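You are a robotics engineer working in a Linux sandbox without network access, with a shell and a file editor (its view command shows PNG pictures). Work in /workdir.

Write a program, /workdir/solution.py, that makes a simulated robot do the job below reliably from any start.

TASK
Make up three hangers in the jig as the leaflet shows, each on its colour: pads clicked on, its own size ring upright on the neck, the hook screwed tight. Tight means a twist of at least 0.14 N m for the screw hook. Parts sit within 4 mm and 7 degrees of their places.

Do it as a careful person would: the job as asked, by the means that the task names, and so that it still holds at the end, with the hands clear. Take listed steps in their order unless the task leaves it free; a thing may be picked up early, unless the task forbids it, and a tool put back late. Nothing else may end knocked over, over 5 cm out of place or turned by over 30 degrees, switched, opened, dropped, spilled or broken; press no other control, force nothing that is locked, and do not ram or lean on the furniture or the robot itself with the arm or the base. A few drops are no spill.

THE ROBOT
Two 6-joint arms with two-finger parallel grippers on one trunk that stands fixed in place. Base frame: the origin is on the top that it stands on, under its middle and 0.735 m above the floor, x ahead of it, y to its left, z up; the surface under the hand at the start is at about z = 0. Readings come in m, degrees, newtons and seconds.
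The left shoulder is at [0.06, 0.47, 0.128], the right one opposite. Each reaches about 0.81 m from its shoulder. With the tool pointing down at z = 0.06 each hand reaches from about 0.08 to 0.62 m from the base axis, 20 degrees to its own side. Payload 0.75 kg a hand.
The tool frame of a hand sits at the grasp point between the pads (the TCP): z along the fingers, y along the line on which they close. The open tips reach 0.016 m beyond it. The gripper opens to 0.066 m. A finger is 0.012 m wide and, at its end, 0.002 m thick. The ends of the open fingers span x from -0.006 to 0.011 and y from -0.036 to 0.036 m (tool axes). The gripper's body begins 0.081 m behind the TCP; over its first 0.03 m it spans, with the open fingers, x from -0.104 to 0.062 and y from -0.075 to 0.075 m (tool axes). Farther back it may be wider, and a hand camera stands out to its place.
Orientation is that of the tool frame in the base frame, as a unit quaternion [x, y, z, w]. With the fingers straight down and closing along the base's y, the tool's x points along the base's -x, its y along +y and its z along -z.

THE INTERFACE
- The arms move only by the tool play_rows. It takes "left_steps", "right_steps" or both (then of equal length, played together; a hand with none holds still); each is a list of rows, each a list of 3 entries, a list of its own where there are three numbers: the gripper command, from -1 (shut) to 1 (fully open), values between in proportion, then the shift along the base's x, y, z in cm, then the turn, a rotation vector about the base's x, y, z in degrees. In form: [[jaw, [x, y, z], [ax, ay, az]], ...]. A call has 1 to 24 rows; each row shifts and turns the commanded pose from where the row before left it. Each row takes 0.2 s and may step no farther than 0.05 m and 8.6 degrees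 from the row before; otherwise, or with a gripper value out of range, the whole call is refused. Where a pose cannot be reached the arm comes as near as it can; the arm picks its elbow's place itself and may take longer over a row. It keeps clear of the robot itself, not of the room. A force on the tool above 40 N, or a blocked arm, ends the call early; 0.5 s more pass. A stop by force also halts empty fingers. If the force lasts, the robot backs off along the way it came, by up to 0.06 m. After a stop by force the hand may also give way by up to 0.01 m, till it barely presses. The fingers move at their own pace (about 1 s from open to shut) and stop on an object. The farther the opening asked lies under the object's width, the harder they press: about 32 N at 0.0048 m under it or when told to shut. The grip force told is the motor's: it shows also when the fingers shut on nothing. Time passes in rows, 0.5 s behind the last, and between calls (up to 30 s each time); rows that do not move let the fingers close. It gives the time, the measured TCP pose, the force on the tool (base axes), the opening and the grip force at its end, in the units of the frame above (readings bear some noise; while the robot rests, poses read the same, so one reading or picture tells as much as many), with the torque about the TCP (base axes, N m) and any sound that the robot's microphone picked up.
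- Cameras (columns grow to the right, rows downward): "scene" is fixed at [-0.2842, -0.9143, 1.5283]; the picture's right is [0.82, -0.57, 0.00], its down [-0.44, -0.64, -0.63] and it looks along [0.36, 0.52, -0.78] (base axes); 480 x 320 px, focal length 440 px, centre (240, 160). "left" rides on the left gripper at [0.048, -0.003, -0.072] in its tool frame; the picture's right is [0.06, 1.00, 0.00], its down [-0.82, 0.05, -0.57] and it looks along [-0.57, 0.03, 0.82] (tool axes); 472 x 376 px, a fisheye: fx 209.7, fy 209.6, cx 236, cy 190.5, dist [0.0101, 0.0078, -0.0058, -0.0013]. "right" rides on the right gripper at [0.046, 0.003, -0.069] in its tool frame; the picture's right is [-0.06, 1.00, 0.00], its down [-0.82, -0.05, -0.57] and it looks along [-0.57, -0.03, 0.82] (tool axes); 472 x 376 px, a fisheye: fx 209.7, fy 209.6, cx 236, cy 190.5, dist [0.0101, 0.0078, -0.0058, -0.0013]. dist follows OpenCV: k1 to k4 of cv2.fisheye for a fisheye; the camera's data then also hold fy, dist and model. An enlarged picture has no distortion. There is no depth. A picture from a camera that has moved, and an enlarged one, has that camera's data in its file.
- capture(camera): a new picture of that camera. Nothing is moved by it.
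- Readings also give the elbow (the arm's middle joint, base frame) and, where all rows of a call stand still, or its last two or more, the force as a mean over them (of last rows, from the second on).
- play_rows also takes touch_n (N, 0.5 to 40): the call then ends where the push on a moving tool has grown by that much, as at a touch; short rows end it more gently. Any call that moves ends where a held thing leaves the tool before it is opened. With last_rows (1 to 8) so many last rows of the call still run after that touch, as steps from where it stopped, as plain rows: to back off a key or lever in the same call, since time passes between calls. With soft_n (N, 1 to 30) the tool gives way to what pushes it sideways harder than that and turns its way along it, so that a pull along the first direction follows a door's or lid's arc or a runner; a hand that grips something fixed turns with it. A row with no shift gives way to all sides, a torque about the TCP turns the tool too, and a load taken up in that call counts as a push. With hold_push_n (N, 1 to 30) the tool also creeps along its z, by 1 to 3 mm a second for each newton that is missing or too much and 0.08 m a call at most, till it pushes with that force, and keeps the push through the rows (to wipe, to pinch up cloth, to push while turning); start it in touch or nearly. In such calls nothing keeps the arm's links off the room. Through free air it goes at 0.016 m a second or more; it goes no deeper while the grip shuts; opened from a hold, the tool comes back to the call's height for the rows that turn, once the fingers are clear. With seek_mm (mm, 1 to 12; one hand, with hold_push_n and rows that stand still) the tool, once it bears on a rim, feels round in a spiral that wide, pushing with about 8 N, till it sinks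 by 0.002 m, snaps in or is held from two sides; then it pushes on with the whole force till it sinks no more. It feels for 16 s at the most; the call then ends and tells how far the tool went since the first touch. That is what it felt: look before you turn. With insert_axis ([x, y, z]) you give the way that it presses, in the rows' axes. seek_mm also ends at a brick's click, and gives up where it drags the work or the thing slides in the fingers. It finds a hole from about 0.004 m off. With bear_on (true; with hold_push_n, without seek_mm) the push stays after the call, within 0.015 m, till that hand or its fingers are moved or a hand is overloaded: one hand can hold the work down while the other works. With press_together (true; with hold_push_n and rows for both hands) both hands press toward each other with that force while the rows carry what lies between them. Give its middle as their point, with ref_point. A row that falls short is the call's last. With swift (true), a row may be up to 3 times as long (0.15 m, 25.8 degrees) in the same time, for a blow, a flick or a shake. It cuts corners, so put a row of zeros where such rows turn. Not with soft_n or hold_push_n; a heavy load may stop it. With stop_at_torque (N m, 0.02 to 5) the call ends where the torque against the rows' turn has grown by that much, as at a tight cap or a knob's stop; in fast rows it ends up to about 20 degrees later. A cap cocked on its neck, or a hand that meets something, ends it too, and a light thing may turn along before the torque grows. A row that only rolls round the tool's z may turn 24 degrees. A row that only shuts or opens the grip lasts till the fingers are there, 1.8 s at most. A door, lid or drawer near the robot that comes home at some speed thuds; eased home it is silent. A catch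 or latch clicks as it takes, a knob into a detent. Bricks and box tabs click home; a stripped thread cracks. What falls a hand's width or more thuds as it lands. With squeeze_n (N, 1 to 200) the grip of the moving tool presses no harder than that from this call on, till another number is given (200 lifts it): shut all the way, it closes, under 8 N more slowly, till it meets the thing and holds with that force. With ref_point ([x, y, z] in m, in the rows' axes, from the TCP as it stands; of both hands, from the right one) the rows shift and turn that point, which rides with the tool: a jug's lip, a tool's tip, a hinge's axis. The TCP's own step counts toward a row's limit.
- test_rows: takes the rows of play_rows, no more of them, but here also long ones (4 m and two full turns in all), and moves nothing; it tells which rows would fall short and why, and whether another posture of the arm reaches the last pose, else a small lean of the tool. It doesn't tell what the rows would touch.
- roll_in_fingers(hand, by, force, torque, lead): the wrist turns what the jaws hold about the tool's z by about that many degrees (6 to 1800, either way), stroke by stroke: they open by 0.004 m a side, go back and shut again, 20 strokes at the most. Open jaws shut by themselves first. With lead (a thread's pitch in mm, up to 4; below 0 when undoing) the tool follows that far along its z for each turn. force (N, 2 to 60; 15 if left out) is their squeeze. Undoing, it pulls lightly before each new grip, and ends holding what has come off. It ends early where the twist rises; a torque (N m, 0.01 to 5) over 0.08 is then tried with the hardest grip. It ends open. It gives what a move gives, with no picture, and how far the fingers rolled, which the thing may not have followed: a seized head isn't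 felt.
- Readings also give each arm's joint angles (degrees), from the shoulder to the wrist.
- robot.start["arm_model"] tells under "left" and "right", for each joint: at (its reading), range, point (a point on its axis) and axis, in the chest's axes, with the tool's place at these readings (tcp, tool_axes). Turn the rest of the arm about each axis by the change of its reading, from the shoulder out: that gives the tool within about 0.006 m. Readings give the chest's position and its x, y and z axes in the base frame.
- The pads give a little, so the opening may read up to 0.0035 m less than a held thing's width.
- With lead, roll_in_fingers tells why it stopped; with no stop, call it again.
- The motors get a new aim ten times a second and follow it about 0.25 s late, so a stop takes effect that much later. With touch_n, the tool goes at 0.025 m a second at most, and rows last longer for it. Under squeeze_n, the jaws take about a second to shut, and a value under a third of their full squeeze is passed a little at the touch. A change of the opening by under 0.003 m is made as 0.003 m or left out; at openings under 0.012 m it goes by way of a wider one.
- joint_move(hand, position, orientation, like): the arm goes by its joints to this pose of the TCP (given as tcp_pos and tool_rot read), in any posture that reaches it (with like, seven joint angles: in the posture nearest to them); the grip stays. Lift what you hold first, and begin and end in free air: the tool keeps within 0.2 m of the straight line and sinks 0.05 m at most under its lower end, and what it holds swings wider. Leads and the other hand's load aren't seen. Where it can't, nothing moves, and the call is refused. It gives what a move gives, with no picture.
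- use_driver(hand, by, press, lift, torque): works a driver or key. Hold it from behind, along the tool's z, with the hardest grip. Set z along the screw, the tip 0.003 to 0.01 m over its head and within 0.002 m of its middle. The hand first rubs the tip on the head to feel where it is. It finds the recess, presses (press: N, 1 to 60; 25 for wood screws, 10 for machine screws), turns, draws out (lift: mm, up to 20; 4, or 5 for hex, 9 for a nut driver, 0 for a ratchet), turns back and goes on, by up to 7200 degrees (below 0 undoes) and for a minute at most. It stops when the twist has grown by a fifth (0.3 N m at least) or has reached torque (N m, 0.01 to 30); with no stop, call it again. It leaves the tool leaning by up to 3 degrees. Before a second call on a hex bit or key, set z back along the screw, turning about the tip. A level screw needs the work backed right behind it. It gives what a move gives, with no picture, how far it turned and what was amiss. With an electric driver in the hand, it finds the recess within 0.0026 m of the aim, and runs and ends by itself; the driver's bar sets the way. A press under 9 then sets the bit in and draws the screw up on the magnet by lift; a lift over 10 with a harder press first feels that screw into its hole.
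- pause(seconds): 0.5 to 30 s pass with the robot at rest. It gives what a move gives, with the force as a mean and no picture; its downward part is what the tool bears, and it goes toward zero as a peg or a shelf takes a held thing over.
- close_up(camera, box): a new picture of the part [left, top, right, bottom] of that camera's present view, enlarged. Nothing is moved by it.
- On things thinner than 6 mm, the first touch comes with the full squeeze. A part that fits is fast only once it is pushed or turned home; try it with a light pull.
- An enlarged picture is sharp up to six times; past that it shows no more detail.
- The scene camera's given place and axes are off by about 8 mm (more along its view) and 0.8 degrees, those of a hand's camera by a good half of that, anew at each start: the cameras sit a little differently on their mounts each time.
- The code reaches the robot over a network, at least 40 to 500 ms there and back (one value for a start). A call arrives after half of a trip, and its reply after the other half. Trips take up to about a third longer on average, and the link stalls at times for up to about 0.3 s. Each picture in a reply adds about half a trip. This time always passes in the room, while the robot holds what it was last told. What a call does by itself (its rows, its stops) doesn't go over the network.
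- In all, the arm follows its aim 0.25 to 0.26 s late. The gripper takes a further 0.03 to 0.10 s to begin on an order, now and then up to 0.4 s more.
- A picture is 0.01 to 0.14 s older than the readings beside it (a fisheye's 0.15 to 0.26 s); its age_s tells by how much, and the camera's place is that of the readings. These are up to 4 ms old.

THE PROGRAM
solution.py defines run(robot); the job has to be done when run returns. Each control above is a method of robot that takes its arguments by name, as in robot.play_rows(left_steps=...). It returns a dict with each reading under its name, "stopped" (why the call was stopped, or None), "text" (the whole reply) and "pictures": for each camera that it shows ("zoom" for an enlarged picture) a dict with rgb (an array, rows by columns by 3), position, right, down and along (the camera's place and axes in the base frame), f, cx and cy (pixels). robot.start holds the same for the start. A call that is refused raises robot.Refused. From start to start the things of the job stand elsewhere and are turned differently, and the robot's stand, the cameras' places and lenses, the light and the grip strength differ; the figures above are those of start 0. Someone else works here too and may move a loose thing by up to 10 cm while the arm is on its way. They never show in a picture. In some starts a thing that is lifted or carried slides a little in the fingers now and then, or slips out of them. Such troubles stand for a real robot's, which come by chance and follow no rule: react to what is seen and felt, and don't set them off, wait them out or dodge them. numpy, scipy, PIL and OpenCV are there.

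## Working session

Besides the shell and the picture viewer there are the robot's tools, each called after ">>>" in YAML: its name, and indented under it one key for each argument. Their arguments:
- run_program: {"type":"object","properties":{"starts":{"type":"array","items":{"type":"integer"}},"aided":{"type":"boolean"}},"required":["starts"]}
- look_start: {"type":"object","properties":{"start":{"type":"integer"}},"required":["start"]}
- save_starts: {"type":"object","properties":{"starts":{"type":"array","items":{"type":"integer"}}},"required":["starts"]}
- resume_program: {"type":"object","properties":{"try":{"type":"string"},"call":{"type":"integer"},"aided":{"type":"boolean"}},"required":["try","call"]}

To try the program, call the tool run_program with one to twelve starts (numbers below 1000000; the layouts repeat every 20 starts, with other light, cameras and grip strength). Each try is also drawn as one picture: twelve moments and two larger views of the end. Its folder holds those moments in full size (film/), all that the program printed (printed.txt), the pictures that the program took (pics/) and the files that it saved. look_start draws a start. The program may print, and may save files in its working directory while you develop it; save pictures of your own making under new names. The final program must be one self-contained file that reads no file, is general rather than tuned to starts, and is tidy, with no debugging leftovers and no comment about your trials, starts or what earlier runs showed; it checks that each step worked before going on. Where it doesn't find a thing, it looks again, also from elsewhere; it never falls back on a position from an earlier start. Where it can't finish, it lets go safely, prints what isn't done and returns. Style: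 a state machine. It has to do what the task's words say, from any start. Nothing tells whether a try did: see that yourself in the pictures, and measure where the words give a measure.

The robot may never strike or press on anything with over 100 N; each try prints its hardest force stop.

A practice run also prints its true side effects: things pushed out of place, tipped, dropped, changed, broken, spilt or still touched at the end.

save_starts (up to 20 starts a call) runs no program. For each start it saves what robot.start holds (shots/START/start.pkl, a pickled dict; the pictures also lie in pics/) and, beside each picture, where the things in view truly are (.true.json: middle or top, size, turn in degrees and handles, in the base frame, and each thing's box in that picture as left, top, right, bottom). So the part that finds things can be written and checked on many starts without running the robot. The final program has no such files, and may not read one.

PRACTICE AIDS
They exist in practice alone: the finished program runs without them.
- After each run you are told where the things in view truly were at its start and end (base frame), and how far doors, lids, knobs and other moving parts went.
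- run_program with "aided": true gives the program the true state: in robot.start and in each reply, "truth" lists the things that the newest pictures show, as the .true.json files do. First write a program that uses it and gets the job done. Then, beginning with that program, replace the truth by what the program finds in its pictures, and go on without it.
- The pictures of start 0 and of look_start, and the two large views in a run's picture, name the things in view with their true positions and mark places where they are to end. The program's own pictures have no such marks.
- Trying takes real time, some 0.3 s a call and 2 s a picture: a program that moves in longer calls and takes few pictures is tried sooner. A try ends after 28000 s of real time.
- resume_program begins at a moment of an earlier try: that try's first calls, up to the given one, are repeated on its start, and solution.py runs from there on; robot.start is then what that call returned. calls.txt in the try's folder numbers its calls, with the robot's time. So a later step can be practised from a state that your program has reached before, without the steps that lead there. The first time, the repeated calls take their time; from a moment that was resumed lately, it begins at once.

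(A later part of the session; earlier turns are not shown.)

```bash
cd /workdir; wc -l src/*.py; ls runs | tail -15; cat src/a_geometry.py src/e_kinematics.py
```

```text
   211 src/a_geometry.py
   217 src/b_vision.py
    71 src/c_models.py
    94 src/d_parts.py
   203 src/e_kinematics.py
   341 src/f_arm.py
    93 src/g_setup.py
    97 src/h_kinds.py
   301 src/i_find.py
   121 src/j_plan.py
   602 src/k_job.py
  2351 total
033_start30
033_start35
034_start22
035_start35
036_start41
036_start42
036_start43
036_start44
036_start45
036_start46
036_start49
036_start50
036_start55
036_start57
037_start50
import itertools
import math

import cv2
import numpy as np
from scipy.sparse.csgraph import dijkstra
from scipy.spatial import ConvexHull, cKDTree
from scipy.spatial.transform import Rotation

MM = 0.001
X, Y, Z = np.eye(3)


# ---------------------------------------------------------------------------------------------
# Rigid poses (4 x 4 matrices; metres and degrees)
# ---------------------------------------------------------------------------------------------

def turn(vector):
    """Rotation matrix of a rotation vector in degrees."""
    return cv2.Rodrigues(np.radians(np.asarray(vector, float)))[0]


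def turn_of(matrix):
    return Rotation.from_matrix(matrix[:3, :3]).as_rotvec(degrees=True)


def pose(place=(0, 0, 0), rotation=None):
    result = np.eye(4)
    result[:3, 3] = place
    if rotation is not None:
        result[:3, :3] = rotation
    return result


def spin(vector):
    return pose(rotation=turn(vector))


def inv(frame):
    return pose(-frame[:3, :3].T @ frame[:3, 3], frame[:3, :3].T)


def tidy(frame):
    """Clears a pose of rounding errors."""
    return pose(frame[:3, 3], Rotation.from_matrix(frame[:3, :3]).as_matrix())


def nudge(change):
    """The pose of a shift (m) and a rotation vector (radians)."""
    return pose(change[:3], turn(np.degrees(change[3:])))


def put(frame, points):
    return np.asarray(points, float) @ frame[:3, :3].T + frame[:3, 3]


def norm(vector):
    return float(np.linalg.norm(vector))


def unit(vectors):
    return vectors / np.maximum(np.linalg.norm(vectors, axis=-1, keepdims=True), 1e-12)


def angle(a, b):
    return math.degrees(math.atan2(norm(np.cross(a, b)), np.dot(a, b)))


def heading(vector):
    return math.degrees(math.atan2(vector[1], vector[0]))


def wrap(degrees, period=360):
    return (degrees + period / 2) % period - period / 2


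def swing(a, b):
    """The least rotation that takes direction a to direction b."""
    return turn(unit(np.cross(a, b)) * angle(a, b))


def gap(a, b):
    """Distance and angle between two poses."""
    return norm(a[:3, 3] - b[:3, 3]), norm(turn_of(inv(a) @ b))


def blend(a, b, share):
    return pose(a[:3, 3] + share * (b[:3, 3] - a[:3, 3]),
                a[:3, :3] @ turn(share * turn_of(inv(a) @ b)))


def about(point, rotation):
    """The motion that turns things about a point."""
    return pose(point - rotation @ point, rotation)


def lifted(poses, height):
    return pose(Z * height) @ poses


def backed(tools, distance):
    return tools @ pose(-Z * distance)


# ---------------------------------------------------------------------------------------------
# Shapes: edges to be matched in pictures, and convex lumps that hide things or are in the way
# ---------------------------------------------------------------------------------------------

ANY, PALE, DARK, WOOD, RED, YELLOW, BLUE, METAL = range(8)


class Lump:
    def __init__(self, points):
        hull = ConvexHull(points)
        self.points = points[hull.vertices]
        self.planes = np.unique(hull.equations.round(7), axis=0)
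        self.centre = (self.points.min(0) + self.points.max(0)) / 2
        self.radius = np.linalg.norm(self.points - self.centre, axis=1).max()

    def blocks(self, points, eye, grow):
        """Which of the points it hides from the eye."""
        ways = points - eye
        share = np.clip(ways @ (self.centre - eye) / (ways * ways).sum(1), 0, 1)
        miss = np.linalg.norm(eye + share[:, None] * ways - self.centre, axis=1)
        near = np.flatnonzero(miss < self.radius + 2 * abs(grow))
        hidden = np.zeros(len(points), bool)
        if len(near):
            rate = ways[near] @ self.planes[:, :3].T
            rate[np.abs(rate) < 1e-12] = 1e-12
            cross = (grow - self.planes[:, 3] - self.planes[:, :3] @ eye) / rate
            enter = np.where(rate < 0, cross, 0).max(1)
            hidden[near] = enter < np.where(rate > 0, cross, 1).min(1).clip(max=1)
        return hidden

    def distance(self, points):
        """A lower bound of the points' distance from it, below zero inside."""
        return (points @ self.planes[:, :3].T + self.planes[:, 3]).max(1)


class Shape:
    """Sizes are given in mm and kept in m."""

    def __init__(self, spacing):
        self.spacing = spacing
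        self.lumps = []
        self.samples = np.zeros((0, 15))

    def lump(self, points):
        self.lumps.append(Lump(np.reshape(points, (-1, 3)) * MM))

    def edges(self, starts, ends, faces_a, faces_b, colour, creased, spacing=None):
        """Samples edges that lie between faces of the given normals."""
        lengths = np.linalg.norm(ends - starts, axis=1)
        counts = np.ceil(lengths / (spacing or self.spacing) - 0.0123).astype(int)
        index = np.repeat(np.arange(len(counts)), counts)
        share = (np.arange(len(index)) - (counts.cumsum() - counts)[index] + 0.5) / counts[index]
        points = starts[index] + share[:, None] * (ends - starts)[index]
        self.samples = np.vstack([self.samples, np.column_stack([
            points * MM, unit(ends - starts)[index], faces_a[index], faces_b[index],
            np.full(len(index), colour), np.broadcast_to(creased, len(counts))[index],
            (lengths[index] / counts[index]) * MM])])

    def mark(self, corners, colour, spacing=None):
        """The border of a flat patch that faces up, of that colour to the left of the way round."""
        starts = np.asarray(corners, float)
        ends = np.roll(starts, -1, 0)
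        up = np.tile(Z, (len(starts), 1))
        self.edges(starts, ends, up, unit(np.cross(ends - starts, up)), colour, 2, spacing)

    def loft(self, loops, colour, crease=40, solid=True, spacing=None):
        """A closed surface through loops that have the same number of points."""
        loops = np.asarray(loops, float)
        closed = np.allclose(loops[0], loops[-1])
        ahead = np.roll(loops, -1, 1)
        faces = np.cross(ahead[1:] - loops[:-1], loops[1:] - ahead[:-1])
        caps = np.cross(loops, ahead).sum(1)
        volume = (faces * loops[:-1]).sum() + caps[-1] @ loops[-1, 0] - caps[0] @ loops[0, 0]
        faces, caps = unit(faces) * np.sign(volume), unit(caps) * np.sign(volume)
        flat = np.ones((1, loops.shape[1], 1))
        below = np.concatenate([faces[-1:] if closed else -caps[0] * flat, faces])
        above = np.concatenate([faces, faces[:1] if closed else caps[-1] * flat])
        last = len(loops) - closed
        for group in ((loops[:last], ahead[:last], below[:last], above[:last]),
                      (loops[:-1], loops[1:], faces, np.roll(faces, 1, 1))):
            starts, ends, a, b = (part.reshape(-1, 3) for part in group)
            bend = (a * b).sum(1)
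            keep = bend < 1 - 1e-6
            self.edges(starts[keep], ends[keep], a[keep], b[keep], colour,
                       bend[keep] < math.cos(math.radians(crease)), spacing)
        if solid:
            self.lump(loops)

    def box(self, low, high, colour, **options):
        self.loft([[(low[0], low[1], z), (high[0], low[1], z), (high[0], high[1], z),
                    (low[0], high[1], z)] for z in (low[2], high[2])], colour, **options)

    def lathe(self, profile, colour, centre=(0, 0, 0), sides=32, **options):
        """A body of revolution about z, from (radius, height) pairs."""
        self.loft([circle(radius, height, sides) + centre for radius, height in profile],
                  colour, **options)

    def blocks(self, points, eye, grow):
        hidden = np.zeros(len(points), bool)
        for lump in self.lumps:
            hidden |= lump.blocks(points, eye, grow)
        return hidden


def circle(radius, height, sides):
    steps = np.arange(sides) * 2 * math.pi / sides
    return np.column_stack([radius * np.cos(steps), radius * np.sin(steps), np.full(sides, height)])
from d_parts import *  # DEV


# ---------------------------------------------------------------------------------------------
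# Kinematics. The world frame is the jig's: its origin lies on the table under the jig's middle.
# ---------------------------------------------------------------------------------------------

SHOULDERS = {"left": np.array([0.06, 0.47, 0.128]), "right": np.array([0.06, -0.47, 0.128])}
UPPER_ARM, FOREARM, WRIST = np.array([0.05955, 0, 0.3]), 0.3, 0.1997
JOINT_LOW = np.array([-120, -70, 27, -140, 12, -169])
JOINT_HIGH = np.array([120, 66, 150, 140, 121, 169])
DOWNWARD = np.diag([-1.0, 1.0, -1.0])


def hinge(axis, degrees):
    """Rotation matrices about the y (1) or z (2) axis."""
    radians = np.radians(degrees)
    a, b = (axis + 1) % 3, (axis + 2) % 3
    result = np.zeros(np.shape(radians) + (3, 3))
    result[..., axis, axis] = 1
    result[..., a, a] = result[..., b, b] = np.cos(radians)
    result[..., b, a] = np.sin(radians)
    result[..., a, b] = -np.sin(radians)
    return result


def links(joints):
    """The elbow, the wrist and the tool's pose, from the shoulder."""
    q = np.moveaxis(joints, -1, 0)
    waist = hinge(2, q[0])
    forearm = waist @ hinge(1, q[1] + q[2])
    elbow = waist @ hinge(1, q[1]) @ UPPER_ARM
    wrist = elbow + FOREARM * forearm[..., 2]
    tool = np.zeros(q.shape[1:] + (4, 4))
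    tool[..., :3, :3] = forearm @ hinge(2, q[3]) @ hinge(1, q[4]) @ hinge(2, q[5])
    tool[..., :3, 3] = wrist + WRIST * tool[..., :3, 2]
    tool[..., 3, 3] = 1
    return elbow, wrist, tool


def solve(tool):
    """Joint angles for tool poses that are given from the shoulder; out of reach the elbow is straight."""
    wrist = tool[..., :3, 3] - WRIST * tool[..., :3, 2]
    upper, crook = norm(UPPER_ARM), math.atan2(UPPER_ARM[0], UPPER_ARM[2])
    bend = np.arccos(np.clip(((wrist ** 2).sum(-1) - upper ** 2 - FOREARM ** 2) / (2 * upper * FOREARM), -1, 1))
    waist = np.degrees(np.arctan2(wrist[..., 1], wrist[..., 0]))
    lift = np.degrees(np.arctan2(np.hypot(wrist[..., 0], wrist[..., 1]), wrist[..., 2]) - crook
                      - np.arctan2(FOREARM * np.sin(bend), upper + FOREARM * np.cos(bend)))
    elbow = np.degrees(bend + crook)
    rest = np.swapaxes(hinge(2, waist) @ hinge(1, lift + elbow), -1, -2) @ tool[..., :3, :3]
    return np.stack([waist, lift, elbow, np.degrees(np.arctan2(rest[..., 1, 2], rest[..., 0, 2])),
                     np.degrees(np.arccos(np.clip(rest[..., 2, 2], -1, 1))),
                     np.degrees(np.arctan2(rest[..., 2, 1], -rest[..., 2, 0]))], -1)


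def leeway(joints):
    """How many degrees the joints keep from the ends of their working range."""
    return np.minimum(joints - JOINT_LOW, JOINT_HIGH - joints).min(-1)


def pointing(yaw=0.0, lean=0.0):
    """The tool pointing down, then leant towards where its camera looks, which is along yaw."""
    return turn(Z * yaw) @ turn(Y * -lean) @ DOWNWARD


def differences(a, b):
    """Poses b as small shifts and turns (radians) in the axes of poses a."""
    back = np.swapaxes(a[..., :3, :3], -1, -2)
    shift = (back @ (b[..., :3, 3] - a[..., :3, 3])[..., None])[..., 0]
    return np.concatenate([shift, Rotation.from_matrix(back @ b[..., :3, :3]).as_rotvec()], -1)


class Kinematics:
    """Where the tool truly is at given joint readings, as learnt from pictures of the bench.

    The unknowns are the shoulder's pose, the zero of each joint and a small offset of the tool.
    """

    PRIOR = np.concatenate([[0.04, 0.04, 0.005], np.radians([0.6, 0.6, 5, 0.8, 0.8, 0.8, 3.5, 1.5, 4]),
                            [0.0015] * 3, np.radians([0.4] * 3)])
    SCATTER = np.concatenate([[0.4 * MM] * 3, np.radians([0.1] * 3)])

    def __init__(self, shoulder, values=np.zeros(18), doubt=np.diag(PRIOR ** 2)):
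        self.origin, self.values, self.doubt = shoulder, values, doubt
        self.first_values, self.first_weight = values, np.linalg.inv(doubt)
        self.sightings = []

    def loosened(self):
        """The same knowledge of the arm, for a bench that may have been pushed aside."""
        slip = np.concatenate([[0.01, 0.01, 0, 0, 0, math.radians(1)], np.zeros(12)])
        return Kinematics(self.origin, self.values, self.doubt + np.diag(slip ** 2))

    @property
    def shoulder(self):
        return self.origin @ nudge(self.values[:6])

    def tool(self, joints, values=None):
        values = self.values if values is None else values
        return self.origin @ nudge(values[:6]) @ links(joints + np.degrees(values[6:12]))[2] @ nudge(values[12:])

    def joints(self, tools):
        return solve(inv(self.shoulder) @ tools @ inv(nudge(self.values[12:]))) - np.degrees(self.values[6:12])

    def slopes(self, joints):
        now = self.tool(joints)
        return np.stack([differences(now, self.tool(joints, self.values + step))
                         for step in np.eye(18) * 1e-6], -1) * 1e6

    def spread(self, joints):
        """The doubt of the tool's pose, along (m) and about (degrees) its own axes."""
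        slopes = self.slopes(joints)
        sigma = np.sqrt(np.diag(slopes @ self.doubt @ slopes.T) + self.SCATTER ** 2)
        return np.concatenate([sigma[:3], np.degrees(sigma[3:])])

    def learn(self, joints, tool, doubt):
        self.sightings.append((joints, tool, np.linalg.inv(doubt + np.diag(self.SCATTER ** 2))))
        joints, tools, weights = map(np.array, zip(*self.sightings))
        for attempt in range(4 if len(joints) < 12 else 2):
            misses, slopes = differences(self.tool(joints), tools), self.slopes(joints)
            surprise = np.einsum("ni,nij,nj->n", misses, weights, misses)
            trust = 1 / (1 + surprise / 20) if attempt or len(joints) >= 12 else np.ones(len(joints))
            weighted = np.swapaxes(slopes, 1, 2) @ (weights * trust[:, None, None])
            self.doubt = np.linalg.inv((weighted @ slopes).sum(0) + self.first_weight)
            self.values = self.values + self.doubt @ (
                (weighted @ misses[..., None]).sum(0)[:, 0] - self.first_weight @ (self.values - self.first_values))


# ---------------------------------------------------------------------------------------------
# Keeping clear of things
# ---------------------------------------------------------------------------------------------

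def crate(low, high, spacing):
    """Points all over a box, in m, from sizes in mm."""
    axes = [np.linspace(a, b, math.ceil((b - a) / spacing) + 1) for a, b in zip(low, high)]
    points = np.stack(np.meshgrid(*axes), -1).reshape(-1, 3)
    return points[(np.isclose(points, low) | np.isclose(points, high)).any(1)] * MM


def finger_points():
    """Points on the finger that lies towards +y, from its inner face at the tip."""
    sections = np.array([(16, -1.5, 8.5, 0, 1.6), (-30, -18, 17.5, 4.6, 22), (-55, -29, 34, 6, 30),
                         (-81, -24, 22, 6, 30)])
    rows = []
    for z in (16, 12, 8, 3, -2, -8, -14, -21, -29, -37, -46, -55, -66):
        low, high, inner, outer = (np.interp(-z, -sections[:, 0], sections[:, n]) for n in range(1, 5))
        rows += [(x, y, z) for x in np.linspace(low, high, math.ceil((high - low) / 9) + 1)
                 for y in np.linspace(inner, outer, math.ceil((outer - inner) / 9) + 1)]
    return np.array(rows) * MM


FINGER_POINTS = finger_points()
BODY_POINTS = np.vstack([crate((-23, -75, -108), (23, 75, -81), 16), crate((-34, -30, -135), (34, 30, -85), 20),
                         crate((-104, -23, -135), (-50, 23, -84), 18), crate((42, -10, -88), (62, 10, -66), 22)])


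class Room:
    """The height of everything that stands on the table."""

    CELL = 2 * MM
    CORNER = np.array([-0.5, -0.76])
    SIZE = (500, 760)

    def __init__(self, items, ground=None):
        self.heights = np.zeros(self.SIZE, np.float32) if ground is None else ground.heights.copy()
        self.widened = {}
        for shape, place in items:
            for lump in shape.lumps:
                self.stamp(lump, place)

    def cells(self, points):
        cells = np.rint((points[..., :2] - self.CORNER) / self.CELL).astype(int)
        return cells[..., 0].clip(0, self.SIZE[0] - 1), cells[..., 1].clip(0, self.SIZE[1] - 1)

    def stamp(self, lump, place):
        window = tuple(slice(max(c.min() - 1, 0), c.max() + 2) for c in self.cells(put(place, lump.points)))
        x, y = (self.CORNER[n] + np.arange(self.SIZE[n])[window[n]] * self.CELL for n in (0, 1))
        normals = lump.planes[:, :3] @ place[:3, :3].T
        room = normals @ place[:3, 3] - lump.planes[:, 3] + np.hypot(normals[:, 0], normals[:, 1]) * self.CELL / 2
        rise = np.where(np.abs(normals[:, 2]) < 1e-6, 1e-6, normals[:, 2])
        levels = (room - x[:, None, None] * normals[:, 0] - y[:, None] * normals[:, 1]) / rise
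        top = np.minimum(levels[..., rise > 0].min(-1), put(place, lump.points)[:, 2].max())
        solid = top >= levels[..., rise < 0].max(-1)
        self.heights[window] = np.maximum(self.heights[window], np.where(solid, top, 0))

    def level(self, points, radius=0.0):
        """The greatest height within a radius of each point."""
        cells = round(radius / self.CELL)
        if cells not in self.widened:
            form = cv2.MORPH_ELLIPSE if 1 < cells < 8 else cv2.MORPH_RECT
            self.widened[cells] = cv2.dilate(self.heights, cv2.getStructuringElement(form, (2 * cells + 1,) * 2))
        return self.widened[cells][self.cells(points)]

    def headroom(self, tools, points, radius):
        """How far points that ride on each pose stay above things."""
        spots = points @ np.swapaxes(tools[..., :3, :3], -1, -2) + tools[..., None, :3, 3]
        return (spots[..., 2] - self.level(spots, radius)).min(-1)

    def admits(self, tools, opening, margin, under=None):
        """Whether the hand is clear at each pose: by margin to the sides, by under below the fingers."""
        finger = FINGER_POINTS + Y * opening / 2
        under = margin if under is None else under
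        return ((self.headroom(tools, np.vstack([finger, finger * [1, -1, 1]]), margin) > under)
                & (self.headroom(tools, BODY_POINTS, margin + 7 * MM) > margin + 2 * MM))
```

```bash
cd /workdir; cat src/f_arm.py src/g_setup.py
```

```text
from e_kinematics import *  # DEV


# ---------------------------------------------------------------------------------------------
# One arm: moving, gripping and looking
# ---------------------------------------------------------------------------------------------

WIDE = 0.066
JOINT = np.eye(6)
CHANCE = np.random.default_rng(0)


def sag(joints):
    """By how many degrees the joints would hang under their aims if they had no friction."""
    return np.array([0, 2.35 * norm(links(joints)[1][:2]), 0.45, 0, 0.1, 0])


def stiction(joints):
    """How many degrees an aim has to lead before its joint follows."""
    return np.array([0.08, 1.65 * norm(links(joints)[1][:2]), 0.42, 0.12, 0.25, 0.18])


class Trouble(Exception):
    """A step did not go as planned."""


class Link:
    """Passes calls on to the robot, and keeps its newest readings and what it has heard."""

    def __init__(self, robot):
        self.robot = robot
        self.readings = robot.start
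        self.sounds = []

    def call(self, control, **arguments):
        try:
            reply = getattr(self.robot, control)(**arguments)
        except self.robot.Refused as refusal:
            raise Trouble(f"{control} was refused: {refusal}") from None
        if "time" in reply:
            self.readings = reply
            self.sounds += [line for line in reply["text"].splitlines() if line.startswith("heard")]
        return reply

    def heard(self, sound):
        return any(sound in line for line in self.sounds)


class Arm:
    def __init__(self, link, side):
        self.link, self.side = link, side
        self.signs = np.array([-1, 1, 1, -1, 1, -1]) if side == "left" else np.ones(6)
        self.kinematics = Kinematics(pose(SHOULDERS[side]))
        self.lens = View(link.readings["pictures"][side])
        self.mount = inv(self.read_pose()) @ self.lens.frame
        self.aim = self.neutral
        self.aim_known = False
        self.opening = WIDE
        self.view = None

    def reading(self, name):
        return self.link.readings[f"{self.side}_{name}"]

    def read_pose(self):
        return pose(self.reading("tcp_pos"), Rotation.from_quat(self.reading("tool_rot")).as_matrix())

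    @property
    def joints(self):
        """The joint readings, made finer by the reading of the tool's pose."""
        joints = np.delete(self.reading("joint angles"), 2) * self.signs
        tool = links(joints)[2]
        weights = np.array([1e4] * 3 + [1e3] * 3)
        slopes = 100 * differences(tool, links(joints + np.eye(6) / 100)[2]) * weights
        miss = differences(tool, pose(-SHOULDERS[self.side]) @ self.read_pose()) * weights
        return joints + np.linalg.solve(slopes @ slopes.T + np.eye(6) * 1100, slopes @ miss)

    @property
    def neutral(self):
        """The aim under which no joint tends to move."""
        joints = self.joints
        return joints - sag(joints)

    @property
    def tool(self):
        return self.kinematics.tool(self.joints)

    @property
    def width(self):
        return self.reading("grip_width")

    # Moving

    def anchor(self):
        """In free air, gives the robot its aim outright, since stops and pushes shift the aim."""
        if not self.aim_known:
            self.aim = self.neutral
            told = links(self.aim)[2]
            self.link.call("joint_move", hand=self.side, position=(told[:3, 3] + SHOULDERS[self.side]).tolist(),
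                           orientation=Rotation.from_matrix(told[:3, :3]).as_quat().tolist(),
                           like=np.insert(self.aim * self.signs, 2, 0).tolist())
            self.aim_known = True

    def play(self, aims, **options):
        """Plays one row for each aim. Tells whether they all ran."""
        jaw = float(np.clip(2 * self.opening / WIDE - 1, -1, 1))
        for first in range(0, len(aims), 24):
            batch = np.array([self.aim, *aims[first:first + 24]])
            told = links(batch)[2]
            rows = [[jaw, (100 * (b - a)[:3, 3]).tolist(), turn_of(b[:3, :3] @ a[:3, :3].T).tolist()]
                    for a, b in zip(told, told[1:])]
            reply = self.link.call("play_rows", **{f"{self.side}_steps": rows}, **options)
            self.aim = batch[-1]
            cut_short = bool(reply["stopped"]) or "out of reach" in reply["text"]
            if cut_short:
                self.aim = self.neutral
            if cut_short or "hold_push_n" in options or "soft_n" in options:
                self.aim_known = False
            if cut_short:
                return False
        return True

    def aims_along(self, path, stride):
        """Aims that draw the joints along a path in spite of their sag and friction."""
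        aims, before = [], self.joints
        pull = (self.aim - self.neutral) / stiction(before)
        for joints in path:
            change = joints - before
            pull = pull + (np.sign(change) - pull) * np.clip((np.abs(change) - 0.02) / 0.08, 0, 1)
            last, before = (aims or [self.aim])[-1], joints
            for count in itertools.count(1):
                steps = np.linspace(last, joints - sag(joints) + pull * stiction(joints), count + 1)
                told = links(steps)[2]
                moves = differences(told[:-1], told[1:])
                if (np.linalg.norm(moves[:, :3], axis=1).max() < stride
                        and np.linalg.norm(moves[:, 3:], axis=1).max() < math.radians(8.3)):
                    break
            aims += list(steps[1:])
        return aims

    def follow(self, path, stride=0.04, rest=1, **options):
        """Moves through joint angles. Tells whether it ran to the end."""
        aims = self.aims_along(path, stride)
        return self.play(aims + aims[-1:] * rest, **options)

    def line(self, start, goal, step=0.012):
        distance, degrees = gap(start, goal)
        count = max(1, math.ceil(distance / step), math.ceil(degrees / 6))
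        return self.kinematics.joints(np.array([blend(start, goal, k / count) for k in range(1, count + 1)]))

    def slide(self, goal, step=0.012, **options):
        """Moves the tool along a straight line. Tells whether it ran to the end."""
        path = self.line(self.tool, goal, step)
        if leeway(path).min() < min(-4, leeway(self.joints) - 1):
            raise Trouble("the way is out of reach")
        return self.follow(path, **options)

    def shift(self, way, **options):
        """Moves the aim by a vector of the world, leaving the joints to trail as they do."""
        told = links(self.aim)[2]
        way = self.kinematics.shoulder[:3, :3].T @ way
        count = math.ceil(norm(way) / (4 * MM))
        return self.play([solve(pose(way * k / count) @ told) for k in range(1, count + 1)], **options)

    def clear(self, room, joints, opening, margin, under=None, load=None):
        """Which postures are in range and keep the arm, the hand and its load off things."""
        elbow, wrist, _ = links(joints + np.degrees(self.kinematics.values[6:12]))
        tools = self.kinematics.tool(joints)
        crook = hinge(2, joints[..., 0]) @ hinge(1, joints[..., 1]) @ (UPPER_ARM * Z)
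        limb = np.stack([crook] + [elbow + share * (wrist - elbow) for share in (0, 0.4, 0.6, 0.8, 1)], -2)
        limb = np.concatenate([put(self.kinematics.shoulder, limb),
                               (tools[..., :3, 3] - 0.16 * tools[..., :3, 2])[..., None, :]], -2)
        clear = (limb[..., 2] - room.level(limb, 0.04)).min(-1) > 0.04
        clear &= room.admits(tools, opening, margin, under)
        return clear if load is None else clear & (room.headroom(tools, load, margin) > margin)

    def route(self, room, start, goal, load=None):
        """A clear path between two postures, by way of raised or random ones where need be."""
        opening, ends = max(self.opening, self.width), np.array([start, goal])
        tools = self.kinematics.tool(ends)
        astray = ends.mean(0) + CHANCE.uniform(-1, 1, (120, 6)) * (np.ptp(ends, axis=0) / 2 + (15, 30, 30, 15, 25, 0))
        stops = np.vstack([*(self.kinematics.joints(lifted(tools, rise)) for rise in (0.02, 0.05, 0.1, 0.16)),
                           *(ends - JOINT[1] * up for up in (5, 12, 22, 38)),
                           astray[(leeway(astray) > 8) & self.clear(room, astray, opening, 0.05, 0.1)][:30]])
        stops = np.vstack([ends, stops[leeway(stops) > min(leeway(ends).min(), 0)]])

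        def passable(a, b, margin):
            path = np.linspace(stops[a], stops[b], 2 + int(np.abs(stops[b] - stops[a]).max() / 1.5))
            way = np.min(np.linalg.norm(self.kinematics.tool(path)[:, None, :3, 3] - tools[:, :3, 3], axis=2)
                         + np.abs(path[:, None] - ends).max(2) * MM, axis=1)
            return (self.clear(room, path[way > 2.5 * margin], opening, margin, load=load).all()
                    and self.clear(room, path[way > 0.008], opening, 0.003, load=load).all())

        for margin in (0.035, 0.02, 0.008, 0.003):
            lengths, passed = np.linalg.norm(stops[:, None] - stops, axis=2) + 15, set()
            while True:
                onward, nodes = dijkstra(lengths, indices=1, return_predecessors=True)[1], [0]
                if onward[0] < 0:
                    break
                while nodes[-1] != 1:
                    nodes.append(onward[nodes[-1]])
                for a, b in set(zip(nodes, nodes[1:])) - passed:
                    if not passable(a, b, margin):
                        lengths[a, b] = lengths[b, a] = np.inf
                        break
                    passed.add((a, b))
                else:
                    return stops[nodes[1:]]
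        return None

    def travel(self, room, goal, load=None):
        self.anchor()
        path = self.route(room, self.joints, goal, load)
        if path is None:
            raise Trouble("there is no clear way")
        if not self.follow(path, rest=2):
            raise Trouble("the arm was stopped on its way")

    def grip(self, opening, **options):
        self.opening = opening
        self.play([self.aim] * 2, **options)
        return self.width

    def pinch(self):
        """Shuts the fingers on a thing, and keeps them centred at full squeeze."""
        self.grip(max(self.grip(0) - 5.2 * MM, 0))

    def twist(self, degrees, torque):
        """Rolls the tool clockwise by up to so many degrees. Tells whether it met that torque."""
        def bearing():
            return -np.dot(self.reading("wrist_torque"), self.read_pose()[:3, 2])

        end, slowly = self.joints[5] + degrees, False
        for _ in range(40):
            left = (JOINT_HIGH[5] + 4 if slowly else end) - self.joints[5]
            if left < 4 or bearing() >= torque:
                break
            if slowly:
                self.play([self.aim + JOINT[5] * 4])
            else:
                rolls = np.linspace(0, left, math.ceil(left / 20) + 1)[1:, None]
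                self.play(list(self.aim + JOINT[5] * rolls), stop_at_torque=0.15)
                slowly = "torque" in (self.link.readings["stopped"] or "")
        met = bearing() >= torque
        if slowly:
            self.play([self.aim - JOINT[5] * 6])
        return met

    def withdraw(self, room):
        """Draws the hand back and up, if it is among things."""
        if not self.clear(room, self.joints, max(self.opening, self.width), 0.02):
            self.follow(self.line(self.tool, pose(Z * 0.02) @ self.tool @ pose(-Z * 0.02)))
        self.aim_known = False

    # Looking

    def look(self, points=None, least=60):
        """A picture, enlarged round the points if there are any."""
        if points is None:
            picture = self.link.call("capture", camera=self.side)["pictures"][self.side]
        else:
            lens = self.lens
            lens.frame = self.tool @ self.mount
            pixels = lens.pixels(points)
            half = min(max(np.ptp(pixels, axis=0).max() / 2 + 8, least / 2), 140)
            middle = np.clip((pixels.min(0) + pixels.max(0)) / 2, half, [lens.width - half, lens.height - half])
            box = [int(value) for value in (*(middle - half), *(middle + half))]
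            picture = self.link.call("close_up", camera=self.side, box=box)["pictures"]["zoom"]
        view = View(picture)
        view.joints = self.joints
        view.fingers = fingers_at(self.width)
        self.pose_view(view)
        self.view = view if points is None else self.view
        return view

    def viewpoint(self, room, spot, distance, slant=0, side=None):
        """The cost and the posture of a clear view of a spot, at a slant from above and from that side."""
        ways = np.array([(tilt, yaw, roll) for tilt in range(max(slant - 24, 0), slant + 25, 12)
                         for yaw in range(0, 360, 30 if tilt else 360) for roll in range(0, 360, 20)])
        cameras = np.tile(pose(spot), (len(ways), 1, 1))
        cameras[:, :3, :3] = hinge(2, ways[:, 1]) @ hinge(1, ways[:, 0]) @ hinge(2, ways[:, 2]) @ DOWNWARD
        joints = self.kinematics.joints(cameras @ pose(-Z * distance) @ spin(X * -22) @ inv(self.mount))
        costs = np.abs(ways[:, 0] - slant) / 10 + np.abs(joints - self.joints).max(1) / 150
        costs += 3 / (1 + leeway(joints).clip(0) / 2) + (0 if side is None else np.abs(wrap(ways[:, 1] - side)) / 30)
        costs[(leeway(joints) < 2) | ~self.clear(room, joints, WIDE, 0.02)] = np.inf
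        return costs.min(), joints[np.argmin(costs)]

    def pose_view(self, view):
        """Sets a view where the newest knowledge of the arm has it."""
        view.tool = self.kinematics.tool(view.joints)
        view.frame = view.tool @ self.mount
        view.screens = [(shape, inv(self.mount) @ place, 1.5 * MM) for shape, place in view.fingers]

    def find_mount(self):
        """Fits the fingers in the hand's own pictures, which tells how the camera sits on the hand."""
        views = []
        for opening in (0.02, 0.043, WIDE):
            self.grip(opening)
            whole = self.link.call("capture", camera=self.side)["pictures"][self.side]
            middle = self.link.call("close_up", camera=self.side, box=[126, 100, 346, 320])["pictures"]["zoom"]
            for picture in (whole, middle):
                views.append(View(picture))
                views[-1].frame, views[-1].fingers = self.mount, fingers_at(self.width)
        pivot = pose(self.mount[:3, 3])
        options = dict(parts=lambda view: [(shape, inv(pivot) @ place) for shape, place in view.fingers],
                       spread=np.array([0.004] * 3 + [0.4] * 3), only=lambda points: points[:, 2] > -0.0285, pitch=4)
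        rough = Fit(views[::2], pivot=pivot, reaches=(28, 16, 8, 4), **options)
        fit = Fit(views, pivot=rough.pivot, reaches=(6, 4, 3), **options)
        if fit.share > 0.6:
            self.mount = pivot @ inv(fit.pivot) @ self.mount
        return fit.share > 0.6

    def take_bearings(self, view, others=(), guesses=(np.eye(4),), least=0.6):
        """Fits the bench in a view, and learns from that where the tool is."""
        spread = np.minimum(self.kinematics.spread(view.joints), [0.008] * 3 + [3] * 3)
        blur = 3 * (spread[:3].max() / 0.25 + math.radians(spread[3:].max())) * view.focal[0]
        reaches = [reach for reach in (25, 12) if reach < 2 * blur] + [5, 3]
        best = None
        for guess in guesses:
            tool = view.tool @ guess
            view.frame = tool @ self.mount
            fit = Fit([view], [(BENCH, inv(tool))], tool, 3 * spread, reaches, others)
            if best is None or fit.share > best[0].share:
                best = fit, tidy(inv(fit.motion) @ tool)
            if fit.share > 0.75:
                break
        fit, tool = best
        found = fit.share > least and fit.count > 60 and gap(tool, view.tool)[0] < 4.5 * norm(spread[:3])
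        if found:
            self.kinematics.learn(view.joints, tool, fit.doubt)
        self.pose_view(view)
        return found

    def overview(self, others):
        """A whole picture, set right by the bench in it even if the bench has shifted."""
        view, known = self.look(), self.kinematics
        if not self.take_bearings(view, others):
            self.kinematics = known.loosened()
            if not self.take_bearings(view, others, least=0.72):
                self.kinematics = known
                self.pose_view(view)
        return view
from f_arm import *  # DEV


# ---------------------------------------------------------------------------------------------
# Finding the jig, and calibrating an arm on it
# ---------------------------------------------------------------------------------------------

def painted(rgb, colour):
    """Where a picture shows the paint of the parts of that colour."""
    r, g, b = np.moveaxis(rgb, -1, 0)
    total = r + g + b + 30
    if colour == YELLOW:
        return (g - b > 0.235 * total) & (r - g < 0.22 * total)
    if colour == RED:
        return (r - g > 0.26 * total) & (g - b < 0.1 * total)
    return b - r > 0.11 * total


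def blobs(mask, least):
    """The pixels (column, row) of each patch of a mask."""
    count, labels, stats, _ = cv2.connectedComponentsWithStats(mask.astype(np.uint8))
    return [np.argwhere(labels == n)[:, ::-1] for n in range(1, count) if stats[n, cv2.CC_STAT_AREA] >= least]


def guess_jig(view):
    """Poses of the jig that go with the red and blue patches in a view, the likeliest first."""
    rgb = cv2.GaussianBlur(view.rgb.astype(np.float32), (0, 0), 1)
    patches = {}
    for colour in (RED, BLUE):
        boxes = [cv2.minAreaRect(view.on_level(blob, PLATE_TOP * MM)[:, :2].astype(np.float32) / MM)
                 for blob in blobs(painted(rgb, colour), 120)]
        patches[colour] = [box for box in boxes if 25 < min(box[1]) < 60 and 50 < max(box[1]) < 120]
    guesses = []
    for red, blue in itertools.product(patches[RED], patches[BLUE]):
        way = np.subtract(blue[0], red[0])
        if abs(norm(way) - PITCH) < 25:
            whole = max(red, blue, key=lambda box: max(box[1]))
            yaw = heading(way) + wrap(whole[2] - heading(way), 90)
            place = pose((*np.multiply(whole[0], MM), 0), turn(Z * yaw)) @ pose(-X * PITCH * MM * (whole is blue))
            guesses.append((abs(norm(way) - PITCH), place))
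    return [place for _, place in sorted(guesses, key=lambda guess: guess[0])]


def posture(arm, place, yaw=0.0, lean=0.0):
    """Joint angles for a pose in the robot's own frame; y and yaw count towards the arm's side."""
    side = np.sign(SHOULDERS[arm.side][1])
    return solve(pose(np.multiply(place, (1, side, 1)) - SHOULDERS[arm.side], pointing(side * yaw, lean)))


def park(arm):
    return posture(arm, (0.27, 0.5, 0.27), 0, 0)


def calibrate_camera(arm):
    for place, yaw, lean in (((0.38, 0.40, 0.31), 10, 45), ((0.30, 0.50, 0.30), 40, 40), ((0.33, 0.3, 0.3), 0, 0)):
        arm.anchor()
        arm.follow([posture(arm, place, yaw, lean)], rest=2)
        if arm.find_mount():
            return
    raise Trouble(f"the {arm.side} camera does not show its fingers")


def find_jig(arm):
    tilts = [spin(axis * 4 * way) for axis in (Z, X, Y) for way in (1, -1)]
    for place, yaw in (((0.29, 0.09, 0.25), -10), ((0.24, 0.03, 0.25), -30), ((0.33, 0.25, 0.27), -45),
                       ((0.2, 0.15, 0.3), 0)):
        arm.follow([posture(arm, place, yaw)], rest=2)
        arm.kinematics = Kinematics(pose(SHOULDERS[arm.side]))
        view = arm.look()
        for jig in guess_jig(view):
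            arm.kinematics = Kinematics(inv(jig) @ pose(SHOULDERS[arm.side]))
            arm.pose_view(view)
            pivots = [inv(view.tool) @ tilt @ view.tool for tilt in tilts]
            if arm.take_bearings(view, guesses=[np.eye(4), *pivots]):
                return [view]
    raise Trouble("the jig is not in sight")


def calibrate_joints(arm):
    """Looks at the jig from different postures. Returns the views."""
    views = find_jig(arm)
    nods = [spin(axis * 3 * way) for axis in (Z, X, Y) for way in (1, -1)]
    for place, yaw, lean in (((0.34, 0.10, 0.22), -60, 10), ((0.36, 0.20, 0.21), -90, 30), ((0.3, 0.02, 0.21), 45, -20),
                             ((0.24, 0.12, 0.21), 0, 25), ((0.37, 0.13, 0.21), -150, 5), ((0.38, 0.05, 0.23), -20, 15)):
        arm.follow([posture(arm, place, yaw, lean)], rest=2)
        view = arm.look()
        if arm.take_bearings(view, guesses=[np.eye(4), *nods]):
            views.append(view)
    if len(views) < 4:
        raise Trouble(f"the {arm.side} arm could not be calibrated")
    for view in views:
        arm.pose_view(view)
    return views
```

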